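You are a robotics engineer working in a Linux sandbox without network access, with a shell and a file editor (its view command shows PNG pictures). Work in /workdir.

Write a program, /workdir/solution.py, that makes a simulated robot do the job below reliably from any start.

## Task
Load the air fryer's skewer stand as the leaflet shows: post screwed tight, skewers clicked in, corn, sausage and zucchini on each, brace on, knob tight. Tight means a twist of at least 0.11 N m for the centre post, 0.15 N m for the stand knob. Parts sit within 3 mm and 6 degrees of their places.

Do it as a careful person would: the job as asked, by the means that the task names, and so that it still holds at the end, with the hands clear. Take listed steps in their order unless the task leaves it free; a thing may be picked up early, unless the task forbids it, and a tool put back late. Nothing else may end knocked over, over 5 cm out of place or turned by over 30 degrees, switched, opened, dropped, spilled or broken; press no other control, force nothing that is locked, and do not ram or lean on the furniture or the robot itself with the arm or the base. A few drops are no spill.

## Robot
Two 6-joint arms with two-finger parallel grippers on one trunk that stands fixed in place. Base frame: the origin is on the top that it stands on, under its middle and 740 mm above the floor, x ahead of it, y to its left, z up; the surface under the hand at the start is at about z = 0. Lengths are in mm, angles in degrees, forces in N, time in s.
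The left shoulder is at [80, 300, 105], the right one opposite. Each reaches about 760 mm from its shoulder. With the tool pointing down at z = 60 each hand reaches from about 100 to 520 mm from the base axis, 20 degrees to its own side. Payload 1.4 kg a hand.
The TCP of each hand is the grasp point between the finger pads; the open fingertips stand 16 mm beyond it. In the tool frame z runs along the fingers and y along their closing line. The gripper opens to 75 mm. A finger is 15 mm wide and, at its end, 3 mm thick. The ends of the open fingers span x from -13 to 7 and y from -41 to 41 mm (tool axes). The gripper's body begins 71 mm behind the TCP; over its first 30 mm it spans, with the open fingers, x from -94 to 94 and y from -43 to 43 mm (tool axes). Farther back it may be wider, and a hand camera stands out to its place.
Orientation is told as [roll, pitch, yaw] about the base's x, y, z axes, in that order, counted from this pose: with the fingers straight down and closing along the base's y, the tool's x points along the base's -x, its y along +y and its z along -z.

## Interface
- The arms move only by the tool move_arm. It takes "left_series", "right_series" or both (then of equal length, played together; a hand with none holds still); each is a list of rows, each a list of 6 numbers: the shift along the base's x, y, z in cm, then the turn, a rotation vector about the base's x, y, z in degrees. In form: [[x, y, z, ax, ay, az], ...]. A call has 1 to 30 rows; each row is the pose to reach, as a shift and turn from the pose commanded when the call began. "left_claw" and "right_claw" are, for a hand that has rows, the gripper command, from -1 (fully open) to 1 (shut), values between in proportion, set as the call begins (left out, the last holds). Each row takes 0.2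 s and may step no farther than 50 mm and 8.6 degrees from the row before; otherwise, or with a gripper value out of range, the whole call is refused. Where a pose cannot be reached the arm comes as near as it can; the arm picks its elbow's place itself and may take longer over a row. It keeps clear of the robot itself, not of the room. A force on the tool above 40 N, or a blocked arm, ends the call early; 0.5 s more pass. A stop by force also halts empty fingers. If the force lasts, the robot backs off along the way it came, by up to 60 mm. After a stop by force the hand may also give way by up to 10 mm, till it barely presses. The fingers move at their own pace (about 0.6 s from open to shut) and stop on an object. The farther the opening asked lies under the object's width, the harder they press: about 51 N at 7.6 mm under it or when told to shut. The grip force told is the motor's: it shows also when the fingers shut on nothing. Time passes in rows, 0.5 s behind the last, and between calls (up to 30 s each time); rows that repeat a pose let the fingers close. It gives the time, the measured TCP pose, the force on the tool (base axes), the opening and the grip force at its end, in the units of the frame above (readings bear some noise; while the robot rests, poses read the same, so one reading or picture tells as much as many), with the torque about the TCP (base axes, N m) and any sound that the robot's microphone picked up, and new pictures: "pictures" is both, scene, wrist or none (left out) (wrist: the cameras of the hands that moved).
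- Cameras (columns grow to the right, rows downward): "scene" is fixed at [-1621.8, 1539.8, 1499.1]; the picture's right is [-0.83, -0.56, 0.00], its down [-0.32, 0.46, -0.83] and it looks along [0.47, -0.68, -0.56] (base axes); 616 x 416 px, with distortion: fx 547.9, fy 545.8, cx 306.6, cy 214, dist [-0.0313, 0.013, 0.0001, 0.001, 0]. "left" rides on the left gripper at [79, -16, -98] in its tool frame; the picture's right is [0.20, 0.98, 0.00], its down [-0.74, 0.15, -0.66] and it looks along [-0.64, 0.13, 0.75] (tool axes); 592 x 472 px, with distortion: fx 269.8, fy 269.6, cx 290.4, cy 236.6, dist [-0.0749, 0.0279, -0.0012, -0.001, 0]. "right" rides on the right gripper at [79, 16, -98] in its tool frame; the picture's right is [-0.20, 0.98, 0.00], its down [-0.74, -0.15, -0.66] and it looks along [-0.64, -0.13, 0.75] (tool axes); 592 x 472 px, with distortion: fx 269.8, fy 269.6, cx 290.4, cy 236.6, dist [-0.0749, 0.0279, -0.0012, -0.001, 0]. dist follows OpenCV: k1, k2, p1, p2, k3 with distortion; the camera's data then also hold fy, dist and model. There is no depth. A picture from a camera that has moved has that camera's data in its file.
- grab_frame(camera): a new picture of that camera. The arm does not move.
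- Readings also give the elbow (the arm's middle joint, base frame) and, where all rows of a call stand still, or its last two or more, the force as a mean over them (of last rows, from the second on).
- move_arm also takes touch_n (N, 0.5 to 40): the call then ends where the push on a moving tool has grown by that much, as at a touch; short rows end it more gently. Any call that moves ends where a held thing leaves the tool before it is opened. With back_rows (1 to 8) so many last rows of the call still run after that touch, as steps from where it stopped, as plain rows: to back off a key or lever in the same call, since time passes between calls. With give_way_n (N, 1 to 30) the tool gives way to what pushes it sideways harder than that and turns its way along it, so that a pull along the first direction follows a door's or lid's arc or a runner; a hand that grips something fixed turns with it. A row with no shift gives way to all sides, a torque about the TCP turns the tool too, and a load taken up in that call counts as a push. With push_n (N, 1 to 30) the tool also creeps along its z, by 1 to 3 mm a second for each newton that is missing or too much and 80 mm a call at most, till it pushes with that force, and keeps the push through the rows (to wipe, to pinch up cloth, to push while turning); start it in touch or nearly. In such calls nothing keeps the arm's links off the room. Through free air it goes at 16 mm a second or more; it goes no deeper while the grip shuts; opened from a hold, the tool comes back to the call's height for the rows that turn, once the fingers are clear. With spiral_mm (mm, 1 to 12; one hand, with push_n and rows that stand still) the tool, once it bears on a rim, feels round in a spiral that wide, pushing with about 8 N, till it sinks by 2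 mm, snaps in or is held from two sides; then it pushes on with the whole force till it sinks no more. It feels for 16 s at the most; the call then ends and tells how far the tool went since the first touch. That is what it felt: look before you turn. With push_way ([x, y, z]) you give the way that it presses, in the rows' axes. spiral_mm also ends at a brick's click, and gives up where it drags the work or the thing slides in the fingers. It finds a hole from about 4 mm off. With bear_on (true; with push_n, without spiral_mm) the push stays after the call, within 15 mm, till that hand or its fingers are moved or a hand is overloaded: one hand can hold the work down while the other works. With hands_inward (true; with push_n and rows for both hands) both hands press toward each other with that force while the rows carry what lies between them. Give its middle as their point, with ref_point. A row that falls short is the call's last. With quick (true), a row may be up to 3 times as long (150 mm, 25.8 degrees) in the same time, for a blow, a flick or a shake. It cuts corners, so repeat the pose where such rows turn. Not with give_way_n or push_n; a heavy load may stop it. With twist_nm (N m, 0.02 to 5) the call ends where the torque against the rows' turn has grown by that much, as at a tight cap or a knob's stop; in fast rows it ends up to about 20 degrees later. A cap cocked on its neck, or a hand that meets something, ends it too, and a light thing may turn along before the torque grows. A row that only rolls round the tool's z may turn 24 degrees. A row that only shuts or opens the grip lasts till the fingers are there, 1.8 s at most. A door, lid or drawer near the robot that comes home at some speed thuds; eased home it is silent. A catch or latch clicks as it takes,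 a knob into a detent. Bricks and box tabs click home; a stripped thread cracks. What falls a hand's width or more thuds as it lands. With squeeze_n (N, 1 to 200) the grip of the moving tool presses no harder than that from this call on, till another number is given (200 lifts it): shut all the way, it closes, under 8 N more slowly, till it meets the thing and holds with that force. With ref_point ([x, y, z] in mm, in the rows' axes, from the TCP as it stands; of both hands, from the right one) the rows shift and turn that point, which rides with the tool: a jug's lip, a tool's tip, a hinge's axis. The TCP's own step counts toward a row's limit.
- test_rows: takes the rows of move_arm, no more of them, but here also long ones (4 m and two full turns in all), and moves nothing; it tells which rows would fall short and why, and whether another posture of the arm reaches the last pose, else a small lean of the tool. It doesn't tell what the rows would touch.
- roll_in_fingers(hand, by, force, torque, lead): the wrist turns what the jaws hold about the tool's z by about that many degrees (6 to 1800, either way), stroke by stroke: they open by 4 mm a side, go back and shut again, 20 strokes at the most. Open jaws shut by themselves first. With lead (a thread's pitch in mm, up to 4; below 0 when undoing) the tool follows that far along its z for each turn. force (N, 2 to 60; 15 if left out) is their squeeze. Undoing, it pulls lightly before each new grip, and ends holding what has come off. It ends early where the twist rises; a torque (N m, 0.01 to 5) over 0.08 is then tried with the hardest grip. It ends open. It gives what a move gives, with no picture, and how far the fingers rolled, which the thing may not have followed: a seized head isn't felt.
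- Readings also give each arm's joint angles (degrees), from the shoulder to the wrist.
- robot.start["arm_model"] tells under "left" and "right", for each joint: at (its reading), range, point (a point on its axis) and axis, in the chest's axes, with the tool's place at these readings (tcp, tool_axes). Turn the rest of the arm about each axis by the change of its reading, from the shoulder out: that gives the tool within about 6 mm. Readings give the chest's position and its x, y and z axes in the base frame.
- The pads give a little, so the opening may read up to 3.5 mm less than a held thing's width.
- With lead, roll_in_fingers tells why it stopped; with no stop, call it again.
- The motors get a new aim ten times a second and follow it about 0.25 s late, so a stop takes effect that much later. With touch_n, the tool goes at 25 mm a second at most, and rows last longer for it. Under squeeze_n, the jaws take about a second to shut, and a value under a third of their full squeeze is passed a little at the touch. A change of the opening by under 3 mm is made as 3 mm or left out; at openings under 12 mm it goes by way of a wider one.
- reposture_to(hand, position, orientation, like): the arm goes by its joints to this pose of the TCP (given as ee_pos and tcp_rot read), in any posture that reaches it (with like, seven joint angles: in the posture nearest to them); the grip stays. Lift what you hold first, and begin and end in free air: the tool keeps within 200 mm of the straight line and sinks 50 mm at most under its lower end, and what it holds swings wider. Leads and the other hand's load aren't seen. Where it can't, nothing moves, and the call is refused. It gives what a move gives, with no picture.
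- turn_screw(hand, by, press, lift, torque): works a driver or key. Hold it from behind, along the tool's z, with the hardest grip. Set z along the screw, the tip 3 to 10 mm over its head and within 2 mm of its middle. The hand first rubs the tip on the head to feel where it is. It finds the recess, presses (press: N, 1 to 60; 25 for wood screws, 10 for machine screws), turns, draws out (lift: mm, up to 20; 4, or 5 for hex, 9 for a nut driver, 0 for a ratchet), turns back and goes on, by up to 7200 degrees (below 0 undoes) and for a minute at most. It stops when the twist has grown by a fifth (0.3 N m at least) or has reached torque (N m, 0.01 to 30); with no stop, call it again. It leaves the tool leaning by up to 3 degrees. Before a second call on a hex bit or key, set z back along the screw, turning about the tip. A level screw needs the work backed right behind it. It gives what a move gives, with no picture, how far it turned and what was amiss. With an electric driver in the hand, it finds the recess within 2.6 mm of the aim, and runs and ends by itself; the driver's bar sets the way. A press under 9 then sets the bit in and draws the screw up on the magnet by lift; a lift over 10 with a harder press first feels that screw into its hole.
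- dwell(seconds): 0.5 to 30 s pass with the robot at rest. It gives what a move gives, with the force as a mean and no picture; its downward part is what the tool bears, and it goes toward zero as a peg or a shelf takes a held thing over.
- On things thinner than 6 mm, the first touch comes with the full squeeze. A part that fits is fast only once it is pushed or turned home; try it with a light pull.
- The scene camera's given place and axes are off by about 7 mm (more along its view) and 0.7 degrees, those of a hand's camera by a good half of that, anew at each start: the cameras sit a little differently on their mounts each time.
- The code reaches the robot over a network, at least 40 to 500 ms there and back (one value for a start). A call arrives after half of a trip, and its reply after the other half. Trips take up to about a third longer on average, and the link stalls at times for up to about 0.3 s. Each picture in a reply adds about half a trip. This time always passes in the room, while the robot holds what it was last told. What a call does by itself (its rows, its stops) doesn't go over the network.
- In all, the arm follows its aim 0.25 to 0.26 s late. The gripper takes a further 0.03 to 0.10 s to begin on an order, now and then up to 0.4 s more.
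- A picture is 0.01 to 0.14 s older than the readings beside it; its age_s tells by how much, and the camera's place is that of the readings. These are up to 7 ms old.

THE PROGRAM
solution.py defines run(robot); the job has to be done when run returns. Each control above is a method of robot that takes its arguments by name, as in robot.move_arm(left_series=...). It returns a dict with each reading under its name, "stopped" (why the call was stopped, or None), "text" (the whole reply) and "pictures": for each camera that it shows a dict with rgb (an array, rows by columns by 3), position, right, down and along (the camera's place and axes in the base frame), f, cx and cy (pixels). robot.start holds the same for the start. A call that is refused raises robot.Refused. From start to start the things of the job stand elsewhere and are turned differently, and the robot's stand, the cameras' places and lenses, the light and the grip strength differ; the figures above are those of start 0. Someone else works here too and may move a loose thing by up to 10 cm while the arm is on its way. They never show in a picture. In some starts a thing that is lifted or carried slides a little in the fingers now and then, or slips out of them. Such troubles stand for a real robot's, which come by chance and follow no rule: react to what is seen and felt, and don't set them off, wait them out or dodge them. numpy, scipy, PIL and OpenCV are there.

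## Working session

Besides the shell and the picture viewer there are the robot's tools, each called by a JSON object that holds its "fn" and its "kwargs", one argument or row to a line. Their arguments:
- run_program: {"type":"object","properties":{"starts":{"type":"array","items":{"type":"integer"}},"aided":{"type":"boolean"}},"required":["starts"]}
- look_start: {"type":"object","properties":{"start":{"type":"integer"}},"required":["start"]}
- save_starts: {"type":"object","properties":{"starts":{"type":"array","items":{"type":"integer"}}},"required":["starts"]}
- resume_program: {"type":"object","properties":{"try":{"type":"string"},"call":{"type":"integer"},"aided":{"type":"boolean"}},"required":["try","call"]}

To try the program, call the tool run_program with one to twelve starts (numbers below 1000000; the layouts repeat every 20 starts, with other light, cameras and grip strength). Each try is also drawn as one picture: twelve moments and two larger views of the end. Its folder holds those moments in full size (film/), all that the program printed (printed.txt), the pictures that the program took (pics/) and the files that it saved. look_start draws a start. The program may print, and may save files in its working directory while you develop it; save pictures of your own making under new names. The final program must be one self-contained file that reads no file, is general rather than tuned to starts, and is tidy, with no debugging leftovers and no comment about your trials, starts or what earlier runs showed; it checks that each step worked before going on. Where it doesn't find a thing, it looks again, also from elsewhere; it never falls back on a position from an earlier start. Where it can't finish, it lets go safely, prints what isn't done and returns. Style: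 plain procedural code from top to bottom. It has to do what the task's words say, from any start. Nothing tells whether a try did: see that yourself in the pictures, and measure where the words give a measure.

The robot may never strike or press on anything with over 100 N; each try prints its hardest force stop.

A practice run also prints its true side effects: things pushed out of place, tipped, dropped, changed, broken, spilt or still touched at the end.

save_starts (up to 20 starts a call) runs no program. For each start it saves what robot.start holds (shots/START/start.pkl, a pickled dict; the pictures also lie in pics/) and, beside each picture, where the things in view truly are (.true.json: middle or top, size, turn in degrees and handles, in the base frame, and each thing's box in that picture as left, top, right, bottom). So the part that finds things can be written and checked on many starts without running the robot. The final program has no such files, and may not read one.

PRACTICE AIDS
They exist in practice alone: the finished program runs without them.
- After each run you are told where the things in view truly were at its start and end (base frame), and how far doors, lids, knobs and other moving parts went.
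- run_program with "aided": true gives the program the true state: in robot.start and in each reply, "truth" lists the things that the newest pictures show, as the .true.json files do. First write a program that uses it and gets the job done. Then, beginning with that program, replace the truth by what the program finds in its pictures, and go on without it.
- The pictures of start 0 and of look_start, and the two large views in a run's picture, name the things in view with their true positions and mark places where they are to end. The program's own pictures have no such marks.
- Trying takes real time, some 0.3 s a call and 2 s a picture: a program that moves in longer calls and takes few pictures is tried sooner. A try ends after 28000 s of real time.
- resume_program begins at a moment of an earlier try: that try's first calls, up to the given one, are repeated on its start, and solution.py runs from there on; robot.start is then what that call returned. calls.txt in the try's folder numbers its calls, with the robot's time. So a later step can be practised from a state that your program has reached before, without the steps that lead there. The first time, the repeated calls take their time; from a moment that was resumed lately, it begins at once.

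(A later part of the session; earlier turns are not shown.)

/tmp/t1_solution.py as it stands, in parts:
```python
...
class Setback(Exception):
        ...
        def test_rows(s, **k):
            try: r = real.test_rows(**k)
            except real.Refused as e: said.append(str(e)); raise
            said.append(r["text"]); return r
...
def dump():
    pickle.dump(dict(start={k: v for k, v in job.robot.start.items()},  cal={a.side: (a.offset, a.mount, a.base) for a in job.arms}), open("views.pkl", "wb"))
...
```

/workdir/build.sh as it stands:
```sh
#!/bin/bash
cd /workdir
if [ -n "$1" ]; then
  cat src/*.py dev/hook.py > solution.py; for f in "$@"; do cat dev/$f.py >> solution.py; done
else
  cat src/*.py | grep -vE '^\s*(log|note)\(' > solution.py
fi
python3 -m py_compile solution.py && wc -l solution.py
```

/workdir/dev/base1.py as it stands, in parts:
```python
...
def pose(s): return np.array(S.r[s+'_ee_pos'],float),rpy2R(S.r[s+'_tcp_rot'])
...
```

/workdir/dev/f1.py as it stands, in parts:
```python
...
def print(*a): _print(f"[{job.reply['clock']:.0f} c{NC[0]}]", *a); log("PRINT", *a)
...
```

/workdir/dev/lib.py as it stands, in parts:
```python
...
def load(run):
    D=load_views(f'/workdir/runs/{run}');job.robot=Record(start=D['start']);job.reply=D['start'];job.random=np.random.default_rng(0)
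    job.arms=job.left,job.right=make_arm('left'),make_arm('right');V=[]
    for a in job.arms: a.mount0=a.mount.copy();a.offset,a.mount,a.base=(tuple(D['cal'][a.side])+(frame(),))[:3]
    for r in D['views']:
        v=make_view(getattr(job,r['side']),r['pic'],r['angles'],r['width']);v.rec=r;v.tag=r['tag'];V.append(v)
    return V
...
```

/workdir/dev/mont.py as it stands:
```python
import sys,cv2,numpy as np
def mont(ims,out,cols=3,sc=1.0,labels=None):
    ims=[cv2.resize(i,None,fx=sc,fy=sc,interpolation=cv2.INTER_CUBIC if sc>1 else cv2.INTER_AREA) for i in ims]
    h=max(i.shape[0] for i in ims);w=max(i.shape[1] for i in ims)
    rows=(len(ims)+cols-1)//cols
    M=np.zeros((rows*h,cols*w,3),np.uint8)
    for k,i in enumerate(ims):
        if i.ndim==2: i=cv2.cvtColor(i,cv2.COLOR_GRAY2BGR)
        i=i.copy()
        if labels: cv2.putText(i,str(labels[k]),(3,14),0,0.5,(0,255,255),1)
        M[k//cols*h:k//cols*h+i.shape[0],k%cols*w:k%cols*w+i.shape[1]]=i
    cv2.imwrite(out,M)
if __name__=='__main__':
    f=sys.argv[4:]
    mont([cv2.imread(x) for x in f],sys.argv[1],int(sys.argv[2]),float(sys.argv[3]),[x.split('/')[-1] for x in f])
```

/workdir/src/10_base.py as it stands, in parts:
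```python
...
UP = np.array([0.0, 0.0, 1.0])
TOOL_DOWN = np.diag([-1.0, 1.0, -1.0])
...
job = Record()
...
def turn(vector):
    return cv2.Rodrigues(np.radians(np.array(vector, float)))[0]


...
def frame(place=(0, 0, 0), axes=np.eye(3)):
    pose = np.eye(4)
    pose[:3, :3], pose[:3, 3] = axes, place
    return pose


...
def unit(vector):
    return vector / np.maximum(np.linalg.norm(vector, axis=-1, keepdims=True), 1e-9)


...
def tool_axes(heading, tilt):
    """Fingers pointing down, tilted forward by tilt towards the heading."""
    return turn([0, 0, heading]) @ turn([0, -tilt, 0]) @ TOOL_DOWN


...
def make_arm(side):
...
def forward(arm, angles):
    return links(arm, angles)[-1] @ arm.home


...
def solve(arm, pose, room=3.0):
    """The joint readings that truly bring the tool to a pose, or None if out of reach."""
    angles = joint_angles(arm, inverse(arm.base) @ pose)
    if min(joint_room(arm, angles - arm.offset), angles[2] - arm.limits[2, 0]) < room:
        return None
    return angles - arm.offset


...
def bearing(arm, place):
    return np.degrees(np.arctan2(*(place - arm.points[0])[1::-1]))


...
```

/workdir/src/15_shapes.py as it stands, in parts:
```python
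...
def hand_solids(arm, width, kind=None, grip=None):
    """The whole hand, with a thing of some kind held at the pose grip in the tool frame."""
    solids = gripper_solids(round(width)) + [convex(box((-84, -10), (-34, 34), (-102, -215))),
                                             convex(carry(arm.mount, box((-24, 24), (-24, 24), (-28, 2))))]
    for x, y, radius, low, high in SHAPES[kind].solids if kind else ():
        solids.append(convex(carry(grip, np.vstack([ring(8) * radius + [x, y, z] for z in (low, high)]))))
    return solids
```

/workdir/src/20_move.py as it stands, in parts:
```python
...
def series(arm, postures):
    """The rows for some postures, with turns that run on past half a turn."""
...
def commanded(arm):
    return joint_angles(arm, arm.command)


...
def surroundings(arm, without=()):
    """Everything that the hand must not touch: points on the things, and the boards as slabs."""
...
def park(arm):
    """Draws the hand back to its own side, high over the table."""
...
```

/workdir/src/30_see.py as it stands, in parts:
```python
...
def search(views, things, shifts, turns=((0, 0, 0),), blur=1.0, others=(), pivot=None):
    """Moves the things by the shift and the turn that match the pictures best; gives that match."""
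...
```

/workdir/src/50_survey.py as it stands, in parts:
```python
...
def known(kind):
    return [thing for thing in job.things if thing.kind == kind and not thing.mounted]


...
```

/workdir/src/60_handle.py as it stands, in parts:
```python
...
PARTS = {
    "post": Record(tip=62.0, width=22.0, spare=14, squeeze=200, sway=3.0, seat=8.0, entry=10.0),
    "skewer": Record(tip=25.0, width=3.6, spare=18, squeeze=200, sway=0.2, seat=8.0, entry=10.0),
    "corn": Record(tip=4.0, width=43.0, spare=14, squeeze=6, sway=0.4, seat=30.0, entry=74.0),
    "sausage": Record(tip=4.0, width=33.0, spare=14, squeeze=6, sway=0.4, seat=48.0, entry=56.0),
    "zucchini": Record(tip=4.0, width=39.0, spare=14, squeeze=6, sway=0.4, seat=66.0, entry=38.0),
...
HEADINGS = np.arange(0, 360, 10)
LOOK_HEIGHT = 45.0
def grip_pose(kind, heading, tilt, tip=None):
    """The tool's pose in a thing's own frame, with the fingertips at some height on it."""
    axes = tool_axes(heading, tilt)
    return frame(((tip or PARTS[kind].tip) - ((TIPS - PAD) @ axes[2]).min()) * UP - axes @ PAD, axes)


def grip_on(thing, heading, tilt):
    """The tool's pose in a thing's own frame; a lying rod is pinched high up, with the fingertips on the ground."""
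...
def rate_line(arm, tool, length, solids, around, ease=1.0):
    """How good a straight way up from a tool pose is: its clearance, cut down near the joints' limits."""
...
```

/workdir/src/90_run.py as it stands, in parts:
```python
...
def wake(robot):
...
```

View /tmp/m.png

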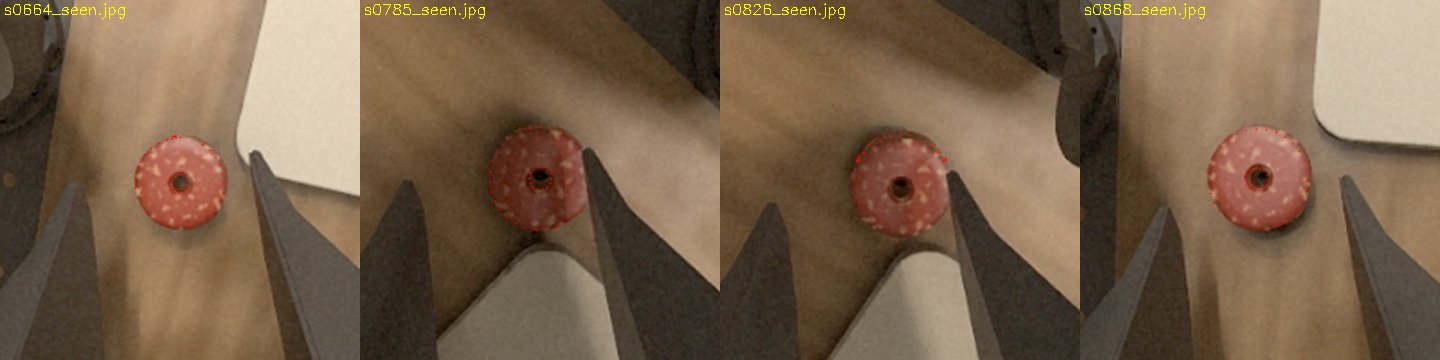

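```bash
cd /workdir && cat dev/lib.py dev/p2.py | head -120
```

```text
import sys,pickle,glob,json,time,os
sys.path.insert(0,'/workdir/dev')
from mont import mont
exec(compile(''.join(open(f).read() for f in sorted(glob.glob('/workdir/src/*.py'))),'SRC','exec'))
np.set_printoptions(linewidth=200,suppress=True,precision=2)
def draw(view,things,others=(),sc=2,crop=None,gamma=.7,col=(0,0,255)):
    im=(255*(view.lens['rgb'][:,:,::-1]/255.)**gamma).astype('uint8');im=cv2.resize(im,None,fx=sc,fy=sc,interpolation=cv2.INTER_CUBIC)
    e=outline(view,things,others) if things else np.zeros((0,7))
    U=(project(view,e[:,:3])+.5)*sc-.5
    for u in U: cv2.circle(im,tuple(np.round(u*16).astype(int)),12,col,-1,cv2.LINE_AA,4)
    if crop:
        c=(U.min(0)+U.max(0))/2 if len(U) else np.array([300,200])*sc
        x=int(np.clip(c[0]-crop[0]/2,0,im.shape[1]-crop[0]));y=int(np.clip(c[1]-crop[1]/2,0,im.shape[0]-crop[1]))
        im=im[y:y+crop[1],x:x+crop[0]]
    return im
def load_views(d):
    D=pickle.load(open(d+'/views.pkl','rb'))
    if 'views' not in D:
        D['views']=[];f=open(d+'/stream.pkl','rb')
        while f.peek(1): D['views'].append(pickle.load(f))
    return D
def load(run):
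    D=load_views(f'/workdir/runs/{run}');job.robot=Record(start=D['start']);job.reply=D['start'];job.random=np.random.default_rng(0)
    job.arms=job.left,job.right=make_arm('left'),make_arm('right');V=[]
    for a in job.arms: a.mount0=a.mount.copy();a.offset,a.mount,a.base=(tuple(D['cal'][a.side])+(frame(),))[:3]
    for r in D['views']:
        v=make_view(getattr(job,r['side']),r['pic'],r['angles'],r['width']);v.rec=r;v.tag=r['tag'];V.append(v)
    return V
def truth_dish(V):
    t=[t for v in V for t in v.rec['truth'] or [] if t['name']=='drip dish'][0]
    return frame([*t['centre'][:2],0],turn([0,0,t['yaw']+90]))
def note(*a): pass
def log(*a): print(*a)
def scene(v):
    """restore job.things as at view v"""
    job.things=[]
    for k,p,m,h in v.rec['things']:
        t=make_thing(k,p.copy());t.mounted=m;job.things.append(t)
        if k=='dish': job.dish=t
        if h: v.arm.held=t
KIND = {"drip dish": "dish", "centre post": "post", "skewer": "skewer", "corn wheel": "corn", "sausage piece": "sausage", "zucchini round": "zucchini", "three-armed brace": "brace", "stand knob": "knob","vegetable board":"vegetable board","skewer board":"skewer board","skewer stand leaflet":"leaflet"}
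RUNS={int(d.split('start')[1]):os.path.basename(d) for d in glob.glob('/workdir/runs/01[67]_start*')}
def truths(V):
    """true things (kind, centre in my frame, tilt, yaw)"""
    L=[]
    for T in [job.robot.start['truth']]+[v.rec['truth'] for v in V]:
        for t in T or []:
            if t['name'] in KIND and not any(o['name']==t['name'] and np.linalg.norm(np.array(o['centre'])-t['centre'])<15 for o in L): L.append(t)
    d=[t for t in L if t['name']=='drip dish'][0]
    dish=[p for k,p,m,h in V[-1].rec['things'] if k=='dish'][0]
    C=frame([0,0,0],turn([0,0,(heading_of(dish)-d['yaw']-90+60)%120-60]));C[:2,3]=dish[:2,3]-(C[:3,:3]@d['centre'])[:2]
    job.dish=make_thing('dish',dish);job.things=[job.dish]
    return [Record(kind=KIND[t['name']],centre=carry(C,t['centre']),tilt=t['tilt'],yaw=t['yaw']+90+heading_of(C),low=t['foot_top_z'][0]) for t in L]
import sys; sys.argv=sys.argv[:1]; __name__='x'
exec(open('/workdir/dev/v5.py').read())
V=load('026_start118'); v=[v for v in V if v.rec['call']>=240][0]; scene(v); job.left.held=job.right.held=None
job.fixed = np.vstack([skin(0, 0, 60, 0, 400)] + [skin(*arm.points[0][:2], 45, 0, 130) for arm in job.arms])[::7]
print([(t.kind,t.mounted) for t in job.things if t.kind in RACKED])
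job.reply=dict(job.reply)
for oa in job.arms:
    p=forward(oa,np.array([-35.0,-25,95,80,90,0])); job.reply[oa.side+'_ee_pos']=p[:3,3]; job.reply[oa.side+'_tcp_rot']=Rotation.from_matrix(p[:3,:3]@TOOL_DOWN).as_euler('xyz',degrees=True)
a=job.left
for kind,seat in (('skewer',frame(SPOKES[2]+8*UP)),('skewer',frame(SPOKES[1]+8*UP)),('post',frame(8*UP))):
  if kind=='post': job.things=[t for t in job.things if not t.mounted]
  for h in range(0,360,60):
    t0=time.time()
    pose=[p for p,_,_ in resting_poses(kind,np.array([215.,290,0])) if lean(p)>60][h//10]; t=make_thing(kind,pose); job.things.append(t)
    D=plan_grips(a,t,seat); G=plan_grips(a,t,None)
    out=[kind,h,'direct',len(D),[(round(float(p[0]),1),round(180-lean(p[2]))) for p in sorted(D,key=lambda p:-p[0])[:1]],'stage',len(G)]
    if G:
        r,_,g=max(G,key=lambda p:p[0]); a.held,a.grip=t,g; out+=[round(r,1),round(180-lean(g))]
        F=free_spots(a); out+=['spots',len(F)]
        for k,s in enumerate(F[:30]):
            pl=plan_setting_down(a,s)
            if pl: 
                t.pose=pl[1]; a.held=None; out+=[k,s,round(heading_of(pl[1])),len(plan_grips(a,t,seat))]; break
        a.held=None
    print(*out,round(time.time()-t0),flush=True); job.things.remove(t)
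```

```bash
cd /workdir && cat >> dev/lib.py <<'EOF'
def load_ck(path, park_arms=True):
    st,start,nc=pickle.load(open(path,'rb')); vars(job).update(st); job.robot=Record(start=start); job.reply=dict(job.reply)
    if park_arms:
        for oa in job.arms:
            p=forward(oa,np.array([-35.0,-25,95,80,90,0])); job.reply[oa.side+'_ee_pos']=p[:3,3]; job.reply[oa.side+'_tcp_rot']=Rotation.from_matrix(p[:3,:3]@TOOL_DOWN).as_euler('xyz',degrees=True); oa.command=p
EOF
cat > dev/q1.py <<'EOF'
exec(open('/workdir/dev/lib.py').read())
load_ck('/workdir/runs/029_start138/ck_0516_mount_sausage.pkl')
t=known('sausage')[0]; print(t.pose[:3,3]); part=PARTS['sausage']
for o in job.things:
    if not o.mounted: print(o.kind,o.pose[:3,3])
for arm in job.arms:
    solids,around=hand_solids(arm,part.width+part.spare),surroundings(arm,[t])
    print(arm.side,'rows tilt, cols heading')
    print('    ',' '.join(f'{h:4d}' for h in HEADINGS))
    for tilt in range(-60,91,10):
        row=[]
        for h in HEADINGS:
            r=rate_line(arm,t.pose@grip_on(t,h,tilt),LOOK_HEIGHT,solids,around,3.5)
            row.append('   .' if r==-np.inf else f'{r:4.0f}')
        print(f'{tilt:4d}',' '.join(row))
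EOF
python3 dev/q1.py
```

```text
[ 140. -338.    0.]
dish [266.28  65.52   0.57]
leaflet [436.59  54.44   0.  ]
vegetable board [ 268.13 -215.55   -0.01]
sausage [ 140. -338.    0.]
zucchini [ 247. -235.   10.]
zucchini [117. -85.   0.]
zucchini [354.93 -97.66   8.13]
skewer board [280.27 277.1   -0.11]
brace [227.03 392.89   6.63]
knob [246. 214.  10.]
left rows tilt, cols heading
        0   10   20   30   40   50   60   70   80   90  100  110  120  130  140  150  160  170  180  190  200  210  220  230  240  250  260  270  280  290  300  310  320  330  340  350
 -60    .    .    .    .    .    .    .    .    .    .    .    .    .    .    .    .    .    .    .    .    .    .    .    .    .    .    .    .    .    .    .    .    .    .    .    .
 -50    .    .    .    .    .    .    .    .    .    .    .    .    .    .    .    .    .    .    .    .    .    .    .    .    .    .    .    .    .    .    .    .    .    .    .    .
 -40    .    .    .    .    .    .    .    .    .    .    .    .    .    .    .    .    .    .    .    .    .    .    .    .    .    .    .    .    .    .    .    .    .    .    .    .
 -30    .    .    .    .    .    .    .    .    .    .    .    .    .    .    .    .    .    .    .    .    .    .    .    .    .    .    .    .    .    .    .    .    .    .    .    .
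 -20    .    .    .    .    .    .    .    .    .    .    .    .    .    .    .    .    .    .    .    .    .    .    .    .    .    .    .    .    .    .    .    .    .    .    .    .
 -10    .    .    .    .    .    .    .    .    .    .    .    .    .    .    .    .    .    .    .    .    .    .    .    .    .    .    .    .    .    .    .    .    .    .    .    .
   0    .    .    .    .    .    .    .    .    .    .    .    .    .    .    .    .    .    .    .    .    .    .    .    .    .    .    .    .    .    .    .    .    .    .    .    .
  10    .    .    .    .    .    .    .    .    .    .    .    .    .    .    .    .    .    .    .    .    .    .    .    .    .    .    .    .    .    .    .    .    .    .    .    .
  20    .    .    .    .    .    .    .    .    .    .    .    .    .    .    .    .    .    .    .    .    .    .    .    .    .    .    .    .    .    .    .    .    .    .    .    .
  30    .    .    .    .    .    .    .    .    .    .    .    .    .    .    .    .    .    .    .    .    .    .    .    .    .    .    .    .    .    .    .    .    .    .    .    .
  40    .    .    .    .    .    .    .    .    .    .    .    .    .    .    .    .    .    .    .    .    .    .    .    .    .    .    .    .    .    .    .    .    .    .    .    .
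  50    .    .    .    .    .    .    .    .    .    .    .    .    .    .    .    .    .    .    .    .    .    .    .    .    .   -3   -7   -9   -8  -11  -18  -16    .    .    .    .
  60    .    .    .    .    .    .    .    .    .    .    .    .    .    .    .    .    .    .    .    .    .    .    .  -10   -3   -3   -5   -9  -11   -8  -16  -19  -17    .    .    .
  70    .    .    .    .    .    .    .    .    .    .    .    .    .    .    .    .    .    .    .    .    .    .    .  -63  -62  -62  -62  -62  -62  -62  -62  -62  -63  -63    .    .
  80    .    .    .    .    .    .    .    .    .    .    .    .    .    .    .    .    .    .    .    .    .    . -150 -149 -149 -149 -149 -149 -149 -149 -149 -149 -149 -149    .    .
  90    .    .    .    .    .    .    .    .    .    .    .    .    .    .    .    .    .    .    .    .    . -226 -226 -226 -226 -226 -226 -226 -226 -226 -226 -226 -226 -226 -226    .
right rows tilt, cols heading
        0   10   20   30   40   50   60   70   80   90  100  110  120  130  140  150  160  170  180  190  200  210  220  230  240  250  260  270  280  290  300  310  320  330  340  350
 -60    .   -8   -5   -5   -3   -3   -6   -4   -8   -7  -12  -19  -19  -19  -20  -24  -21    .    .  -19  -19  -10   -6   -7   -7   -7   -7   -7   -7   -7   -7    .    .    .    .    .
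 -50  -11  -11   -3   -1  -11  -11   -2   -1   -1   -9  -12  -19  -19  -19  -22  -24  -21    .    .  -18  -19  -10   -8   -1  -42  -42  -42  -42  -42  -42  -42  -42  -42  -42   -2  -11
 -40   -5   -5   -0   -7   -5   -5   -8   -5   -5   -9  -12  -18  -19  -19    .    .    .    .    .  -19  -18  -10   -8   -4    2    7    4    1    0   -0  -14  -14   -2   -1   -0   -5
 -30    1    3    2    5    5    5    4   -1   -5   -8  -12  -19  -19    .    .    .    .    .    .  -19  -19  -11   -9   -5   -0    4    3    0   -0   -0   -9  -16   -7   -1   -0   -1
 -20    1   -1    2    2    3    5    0   -4   -8  -10  -12  -19    .    .    .    .    .    .    .    .  -19  -12  -10   -7   -4    1    4    0   -4   -4   -4  -16  -11   -1   -0    1
 -10   -4   -0   -1   -2    5    1   -1   -5   -7   -9  -12  -16  -16    .    .    .    .    .    .  -16  -16  -11   -9   -7   -4   -1    1    1  -12  -12   -9  -15  -16   -5   -6   -5
   0   -7   -7   -7   -4    1    1   -1   -3   -8  -10   -5   -5    .    .    .    .    .    .    .    .   -4   -6  -10   -8   -3   -1    1    2   -8  -16  -12   -7   -7   -6   -2   -5
  10   -6   -6   -1   -1    1    1   -1   -3   -8   -7    .    .    .    .    .    .    .    .    .    .    .    .   -7   -8   -3   -1    1    1   -3   -1  -14   -5   -5   -6   -1   -1
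  20  -12   -6   -3   -1   -3   -4   -4   -2    .    .    .    .    .    .    .    .    .    .    .    .    .    .    .    .   -2   -5   -4   -3   -1   -3   -6   -4   -8  -11   -8   -9
  30   -9   -6   -3   -7  -11   -8    .    .    .    .    .    .    .    .    .    .    .    .    .    .    .    .    .    .    .    .   -8  -11   -7   -3   -6   -9   -8   -8  -14  -10
  40    .    .    .    .    .    .    .    .    .    .    .    .    .    .    .    .    .    .    .    .    .    .    .    .    .    .    .    .    .    .    .    .  -15  -15  -16  -15
  50    .    .    .    .    .    .    .    .    .    .    .    .    .    .    .    .    .    .    .    .    .    .    .    .    .    .    .    .    .    .    .    .    .    .    .    .
  60    .    .    .    .    .    .    .    .    .    .    .    .    .    .    .    .    .    .    .    .    .    .    .    .    .    .    .    .    .    .    .    .    .    .    .    .
  70    .    .    .    .    .    .    .    .    .    .    .    .    .    .    .    .    .    .    .    .    .    .    .    .    .    .    .    .    .    .    .    .    .    .    .    .
  80    .    .    .    .    .    .    .    .    .    .    .    .    .    .    .    .    .    .    .    .    .    .    .    .    .    .    .    .    .    .    .    .    .    .    .    .
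  90    .    .    .    .    .    .    .    .    .    .    .    .    .    .    .    .    .    .    .    .    .    .    .    .    .    .    .    .    .    .    .    .    .    .    .    .
```

```bash
cd /workdir && cat > dev/q1.py <<'EOF'
exec(open('/workdir/dev/lib.py').read())
load_ck('/workdir/runs/029_start138/ck_0516_mount_sausage.pkl')
t=known('sausage')[0]; print(t.pose[:3,3]); part=PARTS['sausage']
for tip in (8,11):
  for arm in job.arms:
    solids,around=hand_solids(arm,part.width+part.spare),surroundings(arm,[t])
    print(arm.side,tip,'rows tilt, cols heading')
    print('    ',' '.join(f'{h:3d}' for h in HEADINGS))
    for tilt in range(-70,31,10) if arm is job.right else range(45,76,5):
        row=[]
        for h in HEADINGS:
            r=rate_line(arm,t.pose@grip_pose(t.kind,h,tilt,tip),LOOK_HEIGHT,solids,around,3.5)
            row.append('  .' if r==-np.inf else f'{r:3.0f}')
        print(f'{tilt:4d}',' '.join(row))
EOF
python3 dev/q1.py; cat dev/t1.py | head -40
```

```text
[ 140. -338.    0.]
left 8 rows tilt, cols heading
       0  10  20  30  40  50  60  70  80  90 100 110 120 130 140 150 160 170 180 190 200 210 220 230 240 250 260 270 280 290 300 310 320 330 340 350
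  45   .   .   .   .   .   .   .   .   .   .   .   .   .   .   .   .   .   .   .   .   .   .   .   .   .   .  -7  -8  -7 -10   .   .   .   .   .   .
  50   .   .   .   .   .   .   .   .   .   .   .   .   .   .   .   .   .   .   .   .   .   .   .   .   .  -3  -7  -9  -5  -9 -18 -18   .   .   .   .
  55   .   .   .   .   .   .   .   .   .   .   .   .   .   .   .   .   .   .   .   .   .   .   .   . -17  -1  -6  -9  -8  -8 -16 -19   .   .   .   .
  60   .   .   .   .   .   .   .   .   .   .   .   .   .   .   .   .   .   .   .   .   .   .   .  -9 -13  -0  -5  -9 -11  -8 -14 -18 -19   .   .   .
  65   .   .   .   .   .   .   .   .   .   .   .   .   .   .   .   .   .   .   .   .   .   .   . -11 -10 -10 -10  -9 -11 -11 -11 -16 -18   .   .   .
  70   .   .   .   .   .   .   .   .   .   .   .   .   .   .   .   .   .   .   .   .   .   .   . -49 -48 -48 -48 -48 -48 -48 -48 -48 -49 -49   .   .
  75   .   .   .   .   .   .   .   .   .   .   .   .   .   .   .   .   .   .   .   .   .   . -93 -93 -93 -93 -93 -93 -93 -93 -93 -93 -93 -93   .   .
right 8 rows tilt, cols heading
       0  10  20  30  40  50  60  70  80  90 100 110 120 130 140 150 160 170 180 190 200 210 220 230 240 250 260 270 280 290 300 310 320 330 340 350
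 -70   .   .   .   .  -6  -6  -9  -8  -9  -8 -12 -18 -19 -19 -18 -21 -20   .   . -19 -18 -10  -6  -6  -6  -6  -6  -6   .   .   .   .   .   .   .   .
 -60   .   .  -3  -1 -17 -17  -2  -1 -17  -7 -12 -19 -19 -19 -19 -24 -21   .   . -19 -19 -10  -6 -45 -45 -45 -45 -45 -45 -45   .   .   .   .   .   .
 -50 -10 -10  -1 -10 -10 -10 -10 -10  -2  -8 -12 -20 -18 -18 -22 -24 -21   .   . -18 -20 -10  -7  -1 -28 -28 -28 -28 -28 -28 -28 -28 -28 -28  -2 -10
 -40   3   3  -4  -4  -1  -2  -6  -3  -4  -9 -12 -18 -20   .   .   .   .   .   . -19 -18 -10  -9  -3   2   8   7   4   2   0  -6  -6  -2  -0   0   2
 -30   5   7   4   9   9   9   4  -1  -6  -9 -12 -19   .   .   .   .   .   .   .   . -19 -10  -9  -6  -1   4   6   4   2   0  -6  -6  -5  -0   1   3
 -20   3   2   6   6   7   5   1  -3  -8  -9 -12 -18   .   .   .   .   .   .   .   . -18 -10  -9  -7  -2   1   4   3   1   0  -4  -5  -5  -0   1   4
 -10  -1   2  -1   0   5   1  -1  -3  -8 -10 -11 -12 -12   .   .   .   .   .   . -13 -12 -11 -10  -7  -2  -1   1   1   0   0  -0  -5  -5  -4  -3  -4
   0  -4  -4  -4  -3   1   1  -1  -3  -8  -9  -5  -7   .   .   .   .   .   .   .   .  -2  -6  -9  -8  -3  -1   1   2  -6  -6  -5  -4  -4  -3 -11  -3
  10  -3  -3  -3  -0   1   1  -1  -3  -5  -3   .   .   .   .   .   .   .   .   .   .   .   .  -3  -5  -3  -1   1   1  -3  -2  -7  -2  -4  -3  -9  -9
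  20 -10  -6  -1  -1  -1  -3  -3  -2   .   .   .   .   .   .   .   .   .   .   .   .   .   .   .   .  -2  -3  -2  -1  -1  -1  -4  -3  -8 -10  -9  -8
  30  -8  -6  -1  -5  -7  -8   .   .   .   .   .   .   .   .   .   .   .   .   .   .   .   .   .   .   .   .  -8  -7  -5  -1  -6  -7  -7  -7 -15 -10
left 11 rows tilt, cols heading
       0  10  20  30  40  50  60  70  80  90 100 110 120 130 140 150 160 170 180 190 200 210 220 230 240 250 260 270 280 290 300 310 320 330 340 350
  45   .   .   .   .   .   .   .   .   .   .   .   .   .   .   .   .   .   .   .   .   .   .   .   .   .   .  -7  -9  -5  -8   .   .   .   .   .   .
  50   .   .   .   .   .   .   .   .   .   .   .   .   .   .   .   .   .   .   .   .   .   .   .   .   .  -2  -7  -8  -5  -8 -16 -16   .   .   .   .
  55   .   .   .   .   .   .   .   .   .   .   .   .   .   .   .   .   .   .   .   .   .   .   .   . -10  -2  -5  -9  -9  -8 -14 -18   .   .   .   .
  60   .   .   .   .   .   .   .   .   .   .   .   .   .   .   .   .   .   .   .   .   .   .   .  -8 -13  -0  -5  -8 -11  -9 -13 -17 -19   .   .   .
  65   .   .   .   .   .   .   .   .   .   .   .   .   .   .   .   .   .   .   .   .   .   .   . -10  -9  -9  -9  -9 -11 -12 -12 -15 -17   .   .   .
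  70   .   .   .   .   .   .   .   .   .   .   .   .   .   .   .   .   .   .   .   .   .   .   . -38 -38 -38 -38 -38 -38 -38 -38 -38 -38 -38   .   .
  75   .   .   .   .   .   .   .   .   .   .   .   .   .   .   .   .   .   .   .   .   .   . -83 -83 -82 -82 -82 -82 -82 -82 -82 -82 -83 -83   .   .
right 11 rows tilt, cols heading
       0  10  20  30  40  50  60  70  80  90 100 110 120 130 140 150 160 170 180 190 200 210 220 230 240 250 260 270 280 290 300 310 320 330 340 350
 -70   .   .   .   . -12 -12 -12 -12 -12 -12 -12 -17 -19 -20 -17 -20 -19   .   . -19 -17 -10  -5 -48 -48 -48 -48 -48   .   .   .   .   .   .   .   .
 -60   .   .  -1 -17 -17 -17 -17 -17 -17  -6 -12 -19 -18 -18 -19 -23 -21   .   . -19 -19 -10  -6 -35 -35 -35 -35 -35 -35 -35   .   .   .   .   .   .
 -50 -17 -17  -6  -7  -5  -5  -8  -4  -1  -9 -12 -18 -19 -19 -21 -24 -21   .   . -19 -18 -10  -8  -1 -17 -17 -17 -17 -17 -17 -17 -17 -17 -17 -17 -17
 -40   5   4  -3  -3   1   0  -4  -1  -4  -8 -12 -19 -18   .   .   .   .   .   . -18 -19 -10  -8  -4   2   8   9   7   4   1   2   2   1   2   3   4
 -30   8   9   6  11  12   9   4  -1  -6  -9 -12 -18   .   .   .   .   .   .   .   . -18 -10  -9  -5  -1   4   8   6   4   2   2   2   2   3   4   5
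 -20   4   4   8   9  10   5   0  -3  -8  -9 -12 -20   .   .   .   .   .   .   .   . -20 -10 -10  -7  -2   1   5   5   4   2   2   3   2   2   3   6
 -10   2   3  -1   2   5   1  -1  -3  -8  -9  -8  -9 -10   .   .   .   .   .   .   .  -9  -8  -8  -7  -2  -1   1   4   3   2   1   2  -1  -1  -2  -4
   0  -2  -2  -2  -1   1   1  -1  -3  -8  -9  -5  -7   .   .   .   .   .   .   .   .  -2  -6  -9  -8  -3  -1   1   2   1   1   1  -2  -2  -0  -8  -1
  10  -1  -1  -3  -0   1   1  -1  -3  -5  -9   .   .   .   .   .   .   .   .   .   .   .   .  -1  -5  -3  -1   1   1   0  -2   1  -0  -2  -0  -7  -7
  20  -9  -6  -1  -1  -5  -1  -3  -1   .   .   .   .   .   .   .   .   .   .   .   .   .   .   .   .  -3  -3  -1  -5  -1  -1  -3  -2  -8  -8  -7  -5
  30  -7  -6  -1  -3  -4   .   .   .   .   .   .   .   .   .   .   .   .   .   .   .   .   .   .   .   .   .  -8  -4  -3  -1  -6  -6  -6  -6 -14 -10
def run(robot):
    wake(robot)
    job.things = []
    for arm in job.arms: park(arm)
    place = np.array([140.0, -336, 0]); out = []
    for arm in job.arms[::-1]:
        around = surroundings(arm)
        for tilt in range(-50, 91, 10):
            row = ""
            for heading in range(0, 360, 10):
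                goal = frame(place) @ grip_pose("sausage", heading, tilt)
                q, qa = solve(arm, goal), solve(arm, shifted(goal, 45 * UP))
                if q is None or qa is None: row += "  ."; continue
                set_open = hand_solids(arm, 47)
                gap = clearance(goal, set_open, around, 3.5)
                hi = raised(arm, qa, 100)
                P = sweep(arm, commanded(arm), hi, 60, 15) + sweep(arm, hi, qa, 40, 10) + sweep(arm, qa, q, 10)
                try: t = robot.test_rows(**series(arm, P[::-1][::len(P) // 30 + 1][::-1]))["text"]
                except robot.Refused as e: t = "refused " + str(e)
                ok = "fall short" not in t and "refused" not in t
                row += (" OK" if gap > 0 else " ok") if ok else ("  X" if gap > 0 else "  x")
                out.append((arm.side, tilt, heading, q, gap, t))
            log(arm.side, f"{tilt:4d}", row)
    pickle.dump(out, open("out.pkl", "wb"))
```

```bash
cd /workdir && cat > dev/t2.py <<'EOF'
def run(robot):
    wake(robot)
    job.things = []
    for arm in job.arms: park(arm)
    R = np.random.default_rng(1); out = []
    while len(out) < 900:
        arm = job.arms[len(out) % 3 > 0]
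        b = R.uniform(-70, 70) if len(out) % 2 else R.uniform(-20, 20)
        z, h, tilt, side = R.uniform(5, 90), R.uniform(-125, 125), R.uniform(-55, 45), R.uniform(-15, 15) * (R.random() < .4)
        axes = tool_axes(b + h, tilt) @ turn([side, 0, 0]); way = turn(b * UP)[:, 0]
        Q = [solve(arm, frame(arm.points[0] * [1, 1, 0] + way * r + z * UP, axes), 0.5) for r in np.arange(195, 50, -6.)]
        n = np.argmax([q is None for q in Q] + [True]); Q = Q[:n]
        if n < 8: continue
        P = [commanded(arm) + (Q[0] - commanded(arm)) * k / 5 for k in range(1, 5)] + Q
        try: t = robot.test_rows(**series(arm, P))["text"]
        except robot.Refused as e: t = "refused " + str(e)
        out.append((arm.side, np.array(P), t))
    pickle.dump((robot.start, out), open("out.pkl", "wb"))
EOF
./build.sh t2
```

```text
2092 solution.py
```

{"fn": "run_program", "kwargs": {
  "starts": [18],
  "aided": true
}}

```text
start 18: the program ran to its end; ended at 175 s after 906 calls; force stops 0; side effects: none; picture: runs/030_start18/film.png
truly, at the start (base frame, mm): drip dish middle [265.0, 69.0, 9.0], turned -90.0 degrees; corn wheel middle [208.0, -139.0, 19.0], turned -84.0 degrees; corn wheel middle [212.0, -378.0, 9.0], turned 88.0 degrees; corn wheel middle [357.0, -335.0, 16.0], turned -79.0 degrees; sausage piece middle [277.0, -138.0, 19.0], turned 53.0 degrees; sausage piece middle [286.0, -321.0, 19.0], turned -148.0 degrees; zucchini round middle [122.0, -84.0, 9.0], turned 177.0 degrees; zucchini round middle [254.0, -230.0, 19.0], turned -82.0 degrees; zucchini round middle [360.0, -88.0, 17.0], turned -167.0 degrees; three-armed brace middle [214.0, 384.0, 15.0], turned 145.0 degrees; centre post middle [329.0, 215.0, 66.0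], turned -88.0 degrees; skewer middle [324.0, 347.0, 61.0], turned -88.0 degrees; skewer middle [325.0, 303.0, 61.0], turned -88.0 degrees; skewer middle [327.0, 259.0, 61.0], turned -88.0 degrees; stand knob middle [244.0, 216.0, 19.0], turned 92.0 degrees; skewer board middle [276.0, 279.0, 12.0], turned -88.0 degrees
truly, at the end (base frame, mm): drip dish middle [265.0, 69.0, 9.0], turned -90.0 degrees; corn wheel middle [208.0, -139.0, 19.0], turned -84.0 degrees; corn wheel middle [212.0, -378.0, 9.0], turned 88.0 degrees; corn wheel middle [357.0, -335.0, 16.0], turned -79.0 degrees; sausage piece middle [286.0, -321.0, 19.0], turned -148.0 degrees; zucchini round middle [122.0, -84.0, 9.0], turned 177.0 degrees; zucchini round middle [254.0, -230.0, 19.0], turned -82.0 degrees; zucchini round middle [360.0, -88.0, 17.0], turned -167.0 degrees; three-armed brace middle [214.0, 384.0, 15.0], turned 145.0 degrees; centre post middle [329.0, 215.0, 66.0], turned -88.0 degrees; skewer middle [324.0, 347.0, 61.0], turned -88.0 degrees; skewer middle [325.0, 303.0, 61.0], turned -88.0 degrees; skewer middle [327.0, 259.0, 61.0], turned -88.0 degrees; stand knob middle [244.0, 216.0, 19.0], turned 92.0 degrees; skewer board middle [276.0, 279.0, 12.0], turned -88.0 degrees; vegetable board middle [275.0, -210.0, 5.0], turned -90.0 degrees
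```

```bash
cd /workdir && cat > dev/q2.py <<'EOF'
exec(open('/workdir/dev/lib.py').read())
import re
start,out=pickle.load(open('/workdir/runs/030_start18/out.pkl','rb'))
job.robot=Record(start=start);job.reply=start;job.arms=job.left,job.right=make_arm('left'),make_arm('right')
from collections import Counter
C=Counter();B=[];OK=[]
for side,P,t in out:
    m=re.search(r'would fall short: row ([\d, ]+) \(row (\d+): ([^;]*); short by ([\d.]+) mm and ([\d.]+)',t)
    if not m: C[t[:60]]+=1; OK+= [(side,q) for q in P[4:]]; continue
    k=int(m[2])-1; C[m[3],k>4]+=1
    OK+=[(side,q) for q in P[4:k]]
    if k>4 and 'body' in m[3]: B.append((side,P[k-1],P[k],float(m[4]),float(m[5])))
if __name__=='__main__':
    print(C); print(out[3][2])
    rows=[]
    for side,a,b,d,ang in B:
        arm=getattr(job,side); T=forward(arm,b); r=np.linalg.norm((T[:3,3]-arm.points[0])[:2]); way=unit((T[:3,3]-arm.points[0])*[1,1,0])
        bear=bearing(arm,T[:3,3]); R=turn(-bear*UP)@T[:3,:3]
        tilt=np.degrees(np.arctan2(R[2,0],-R[2,2])); h=np.degrees(np.arctan2(-R[0,1],R[1,1]))
        rows.append([arm.sign,r,T[2,3],bear,h,tilt,d,ang,*b])
    rows=np.array(rows); np.set_printoptions(precision=0,threshold=10**6)
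    print(rows[np.argsort(rows[:,4])][::8])
EOF
python3 dev/q2.py
```

```text
Counter({("the arm would meet the robot's body", True): 853, ("the arm would meet the robot's body", False): 39, 'every row is in reach': 8})
left hand would fall short: row 20, 21, 22, 23, 24, 25, 26, 27, 28, 29 (row 20: the arm would meet the robot's body; short by 7.0 mm and 0.0 degrees; no clear posture reaches the last pose from here)
[[   1.  153.   20.   -7. -128.   32.    8.    0.   62.  -30.  163.   48.  123.  -70.]
 [  -1.  159.   44.    3. -123.    3.    8.    0.  -12.  -43.  152.   60.   91.  108.]
 [  -1.  147.   84.    8. -120.   39.    3.    0.  -48.  -15.  144.   74.   57.   60.]
 [  -1.  147.   66.   -7. -116.   51.    8.    0.  -69.    0.  147.   69.   50.   42.]
 [   1.  129.   88.  -18. -114.   27.    9.    0.   69.  -26.  142.   77.  114.  -59.]
 [   1.  141.   46.   63. -111.    1.    6.    0.  -44.  -35.  147.   65.   91.  -92.]
 [  -1.  123.   84.   -7. -107.   39.    7.    0.  -65.  -12.  142.   78.   62.   41.]
 [  -1.  123.   78.   11. -106.   15.    5.    0.  -28.  -30.  141.   75.   76.   65.]
 [   1.  129.   22.   -4. -102.   -2.    5.    0.   21.  -31.  150.   60.   88.  -84.]
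 [  -1.  123.   56.   -6. -100.   26.    7.    0.  -54.  -17.  145.   69.   69.   50.]
 [  -1.  123.   66.  -17.  -97.   25.    4.    0.  -62.  -18.  142.   72.   71.   50.]
 [  -1.  117.   81.   -9.  -96.    6.    5.    0.  -38.  -32.  139.   76.   84.   66.]
 [  -1.  123.   57.   16.  -94.   18.    5.    0.  -22.  -22.  143.   69.   76.   55.]
 [  -1.  123.   47.   39.  -92.   22.    5.    0.   -2.  -17.  144.   67.   73.   49.]
 [  -1.  105.   43.   -1.  -88.   48.    4.    0.  -55.   11.  141.   71.   65.   24.]
 [  -1.  123.   19.    6.  -85.  -36.    6.    0.   34.  -22.  149.   69.  123.  117.]
 [   1.  105.   52.   43.  -83.    6.    7.    0.  -22.  -18.  139.   73.   89.  -63.]
 [   1.  111.   47.   45.  -81.   30.    6.    0.   -3.   -7.  141.   69.  108.  -35.]
 [  -1.   93.   32.    5.  -78.   37.    5.    0.  -47.    1.  145.   66.   68.   16.]
 [   1.  147.   35.   64.  -76.  -28.    4.    0.  -80.  -27.  145.   62.   62.  -92.]
 [  -1.  117.    6.   37.  -74.   -5.    8.    0.   24.  -30.  153.   54.   94.   61.]
 [  -1.  129.   57.   67.  -72.  -26.    8.    0.   82.  -35.  143.   70.  116.   87.]
 [  -1.  123.   10.   11.  -69.  -28.    5.    0.   29.  -35.  155.   58.  117.   86.]
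 [  -1.  135.   47.   -6.  -66.  -45.    6.    0.   32.  -26.  147.   73.  133.  110.]
 [  -1.   99.    9.   -9.  -65.   13.    5.    0.  -38.  -17.  150.   57.   82.   36.]
 [  -1.  129.   35.  -42.  -64.   34.    5.    0.  -79.    6.  136.   66.   68.   19.]
 [  -1.  117.   44.  -42.  -62.   34.    5.    0.  -74.    6.  134.   71.   74.   25.]
 [   1.   99.   12.   15.  -61.   25.    6.    0.   17.   -3.  144.   60.  102.  -27.]
 [  -1.  123.   81.   51.  -59.  -34.    6.    0.   78.  -40.  141.   76.  124.   85.]
 [  -1.  123.   34.  -10.  -57.  -15.    9.    0.  -10.  -36.  149.   59.  102.   56.]
 [  -1.   99.   80.  -15.  -55.  -20.    8.    0.    0.  -32.  138.   79.  113.   69.]
 [  -1.  123.   64.  -15.  -52.  -24.    6.    0.   -4.  -42.  145.   67.  111.   62.]
 [   1.  135.   82.  -37.  -51.  -43.    5.    0.    0.  -45.  145.   73.   47.  -87.]
 [   1.  111.   75.  -45.  -49.   -9.    7.    0.   56.  -40.  141.   69.   88.  -38.]
 [   1.  117.   19.  -19.  -47.    2.    4.    0.   33.  -22.  147.   56.   91.  -34.]
 [  -1.  141.    9.   16.  -45.  -36.    3.    0.   40.  -42.  159.   48.  123.   65.]
 [   1.  111.   45.  -38.  -44.   44.    4.    0.   65.   17.  128.   76.  106.   -9.]
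 [   1.   93.   79.  -49.  -42.   -3.    7.    0.   61.  -35.  139.   74.   89.  -31.]
 [  -1.  147.   12.   20.  -41.  -30.    6.    0.   35.  -41.  158.   45.  114.   51.]
 [   1.  117.   14.  -49.  -36.   34.    4.    0.   67.   15.  131.   66.   99.  -14.]
 [   1.   87.   54.   -4.  -34.   33.    7.    0.   24.    2.  134.   76.   97.  -12.]
 [  -1.   81.   77.   -6.  -33.   31.    5.    0.  -20.   -1.  131.   82.   89.   21.]
 [   1.  147.   46.  -46.  -31.   -7.    8.    0.   50.  -24.  141.   57.   87.  -27.]
 [   1.  111.   15.   14.  -30.   28.    4.    0.    1.    8.  135.   64.   97.  -13.]
 [  -1.   93.   50.   48.  -27.  -14.    4.    0.   52.  -44.  148.   66.  100.   30.]
 [   1.  147.   37.  -17.  -24.    4.    5.    0.   23.  -12.  136.   59.   91.  -18.]
 [  -1.  135.   42.   25.  -21.  -16.    5.    0.   26.  -36.  147.   54.   96.   21.]
 [   1.  129.   21.   43.  -18.   15.    7.    0.  -36.   -1.  135.   61.   93.  -11.]
 [  -1.  141.    6.  -16.  -16.   -4.    4.    0.  -19.  -18.  147.   47.   91.   13.]
 [   1.  129.   55.   -9.  -13.    8.    6.    0.   13.  -12.  133.   67.   91.   -8.]
 [  -1.  159.   76.   -3.  -11.  -23.    3.    0.   -1.  -39.  142.   54.   95.   12.]
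 [  -1.  111.   42.  -19.   -7.   14.    4.    0.  -22.   -8.  136.   67.   89.    4.]
 [  -1.   99.   46.  -46.   -1.   24.    6.    0.  -46.   -0.  133.   72.   90.    0.]
 [  -1.  183.   80.    6.    3.  -22.    5.    0.    5.  -32.  138.   52.   89.   -3.]
 [   1.   93.   14.  -64.    5.   30.    8.    0.   61.    9.  136.   65.   89.    2.]
 [   1.  183.   12.    6.    6.  -21.    8.    0.   -6.  -26.  151.   35.   92.    6.]
 [  -1.   93.   28.   16.    8.   31.    8.    0.   21.    8.  134.   69.   92.   -3.]
 [  -1.  159.   32.   -5.   11.    0.    6.    0.    0.  -12.  137.   55.   93.   -6.]
 [  -1.   93.   72.    8.   12.   26.    5.    0.   15.   -3.  130.   79.   92.   -5.]
 [   1.  153.   83.   15.   15.  -28.    5.    0.  -23.  -47.  144.   55.   86.   10.]
 [  -1.   87.   74.  -62.   17.   31.    7.    0.  -52.   -0.  130.   81.   94.   -6.]
 [  -1.   93.   75.  -28.   20.   22.    5.    0.  -18.   -8.  132.   78.   94.   -9.]
 [  -1.   99.   50.   -1.   22.   22.    9.    0.   10.   -5.  135.   71.   94.  -10.]
 [  -1.  105.   21.    8.   26.   30.    4.    0.   22.    9.  134.   67.   96.  -10.]
 [  -1.  177.   31.  -41.   28.  -33.    4.    0.  -52.  -40.  155.   39.   70.  -34.]
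 [  -1.   99.   23.    8.   30.   30.    9.    0.   24.    7.  135.   67.   97.  -12.]
 [   1.   75.    9.  -13.   32.   24.    4.    0.   -7.   -3.  145.   61.   84.   11.]
 [  -1.  159.   21.   66.   34.  -32.    7.    0.   53.  -41.  156.   42.   67.  -43.]
 [   1.  111.   44.  -17.   39.  -17.    4.    0.   19.  -44.  149.   62.  101.   40.]
 [  -1.  117.   63.   45.   41.  -13.    5.    0.   47.  -39.  143.   65.   82.  -39.]
 [   1.   57.   12.  -57.   43.   43.    8.    0.   26.   15.  142.   65.   82.    9.]
 [   1.  117.   79.   16.   44.  -35.    6.    0.   14.  -49.  145.   73.  124.   71.]
 [  -1.  123.   30.  -53.   49.  -33.    8.    0.  -80.  -34.  151.   62.   57.  -73.]
 [  -1.  105.   11.  -19.   51.  -14.    7.    0.  -15.  -46.  157.   56.   82.  -46.]
 [   1.   81.   29.   -1.   53.   17.    8.    0.  -27.  -16.  146.   65.   83.   24.]
 [   1.   93.   22.    4.   55.    9.    6.    0.  -21.  -17.  146.   63.   90.   39.]
 [  -1.  135.   44.   46.   57.  -30.    6.    0.   27.  -38.  149.   62.   61.  -74.]
 [  -1.   93.   87.   61.   60.   39.    7.    0.   99.    1.  132.   84.  106.  -16.]
 [  -1.   81.   34.  -18.   61.   51.    8.    0.   23.   20.  136.   73.  105.  -13.]
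 [   1.  129.   71.    2.   63.  -38.    9.    0.   29.  -36.  143.   75.  128.   95.]
 [  -1.   99.   59.  -18.   66.   37.    7.    0.   24.    1.  137.   75.  110.  -14.]
 [  -1.  111.   22.   12.   67.   14.    6.    0.   49.  -21.  150.   57.  107.  -27.]
 [  -1.  129.   29.   37.   70.  -37.    6.    0.    7.  -29.  150.   67.   53. -103.]
 [  -1.  111.   46.   32.   72.   19.    7.    0.   65.  -15.  142.   67.  103.  -37.]
 [   1.  123.   77.   15.   75.    3.    7.    0.  -41.  -35.  141.   70.   82.   48.]
 [   1.  105.   66.   29.   76.   28.    9.    0.  -70.  -10.  138.   75.   74.   32.]
 [   1.  141.   41.   63.   78.   -5.    5.    0.  -74.  -27.  143.   61.   94.   66.]
 [  -1.   87.   34.   -5.   78.   47.    7.    0.   46.   13.  141.   70.  109.  -19.]
 [  -1.  105.   56.  -14.   80.   36.    7.    0.   31.   -2.  139.   73.  109.  -29.]
 [  -1.  117.    9.   19.   83.   -5.    6.    0.   32.  -32.  153.   57.   85.  -69.]
 [  -1.  147.   37.   58.   84.   28.    8.    0.   94.   -3.  139.   63.  110.  -45.]
 [  -1.  105.   50.  -16.   86.   12.    4.    0.   11.  -14.  139.   73.   93.  -60.]
 [   1.  111.   82.  -60.   88.   15.    6.    0.   23.  -26.  138.   77.   78.   50.]
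 [  -1.  117.   63.   -5.   91.   16.    7.    0.   32.  -24.  142.   72.  103.  -52.]
 [  -1.  111.   67.   -5.   92.   53.    7.    0.   52.   11.  139.   77.  118.  -23.]
 [  -1.  123.   57.  -42.   95.    3.    6.    0.  -18.  -32.  143.   69.   93.  -71.]
 [   1.  129.   82.  -14.   97.  -19.    8.    0.   25.  -45.  142.   76.  112.  109.]
 [  -1.  141.   29.   20.  100.   53.    5.    0.   74.   18.  141.   63.  125.  -32.]
 [  -1.  129.   61.   54.  103.   20.    6.    0.   94.  -22.  143.   70.  106.  -62.]
 [  -1.  123.   81.  -49.  106.   41.    6.    0.   10.   -9.  142.   77.  119.  -39.]
 [  -1.  123.   83.   51.  109.   -4.    5.    0.   66.  -36.  138.   78.   86.  -94.]
 [   1.  147.   68.  -14.  111.   14.    7.    0.  -24.  -42.  149.   64.   72.   72.]
 [   1.  135.   68.  -32.  112.   18.    7.    0.   -9.  -29.  144.   71.   73.   70.]
 [  -1.  135.   70.  -17.  114.   31.    6.    0.   36.  -21.  146.   71.  117.  -57.]
 [   1.  153.   68.   14.  116.   54.    8.    0.  -74.    4.  146.   69.   48.   41.]
 [   1.  147.   15.  -65.  120.    1.    4.    0.   44.  -15.  145.   62.   87.   99.]
 [   1.  153.   81.   15.  122.   22.    3.    0.  -56.  -30.  143.   71.   69.   80.]]
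```

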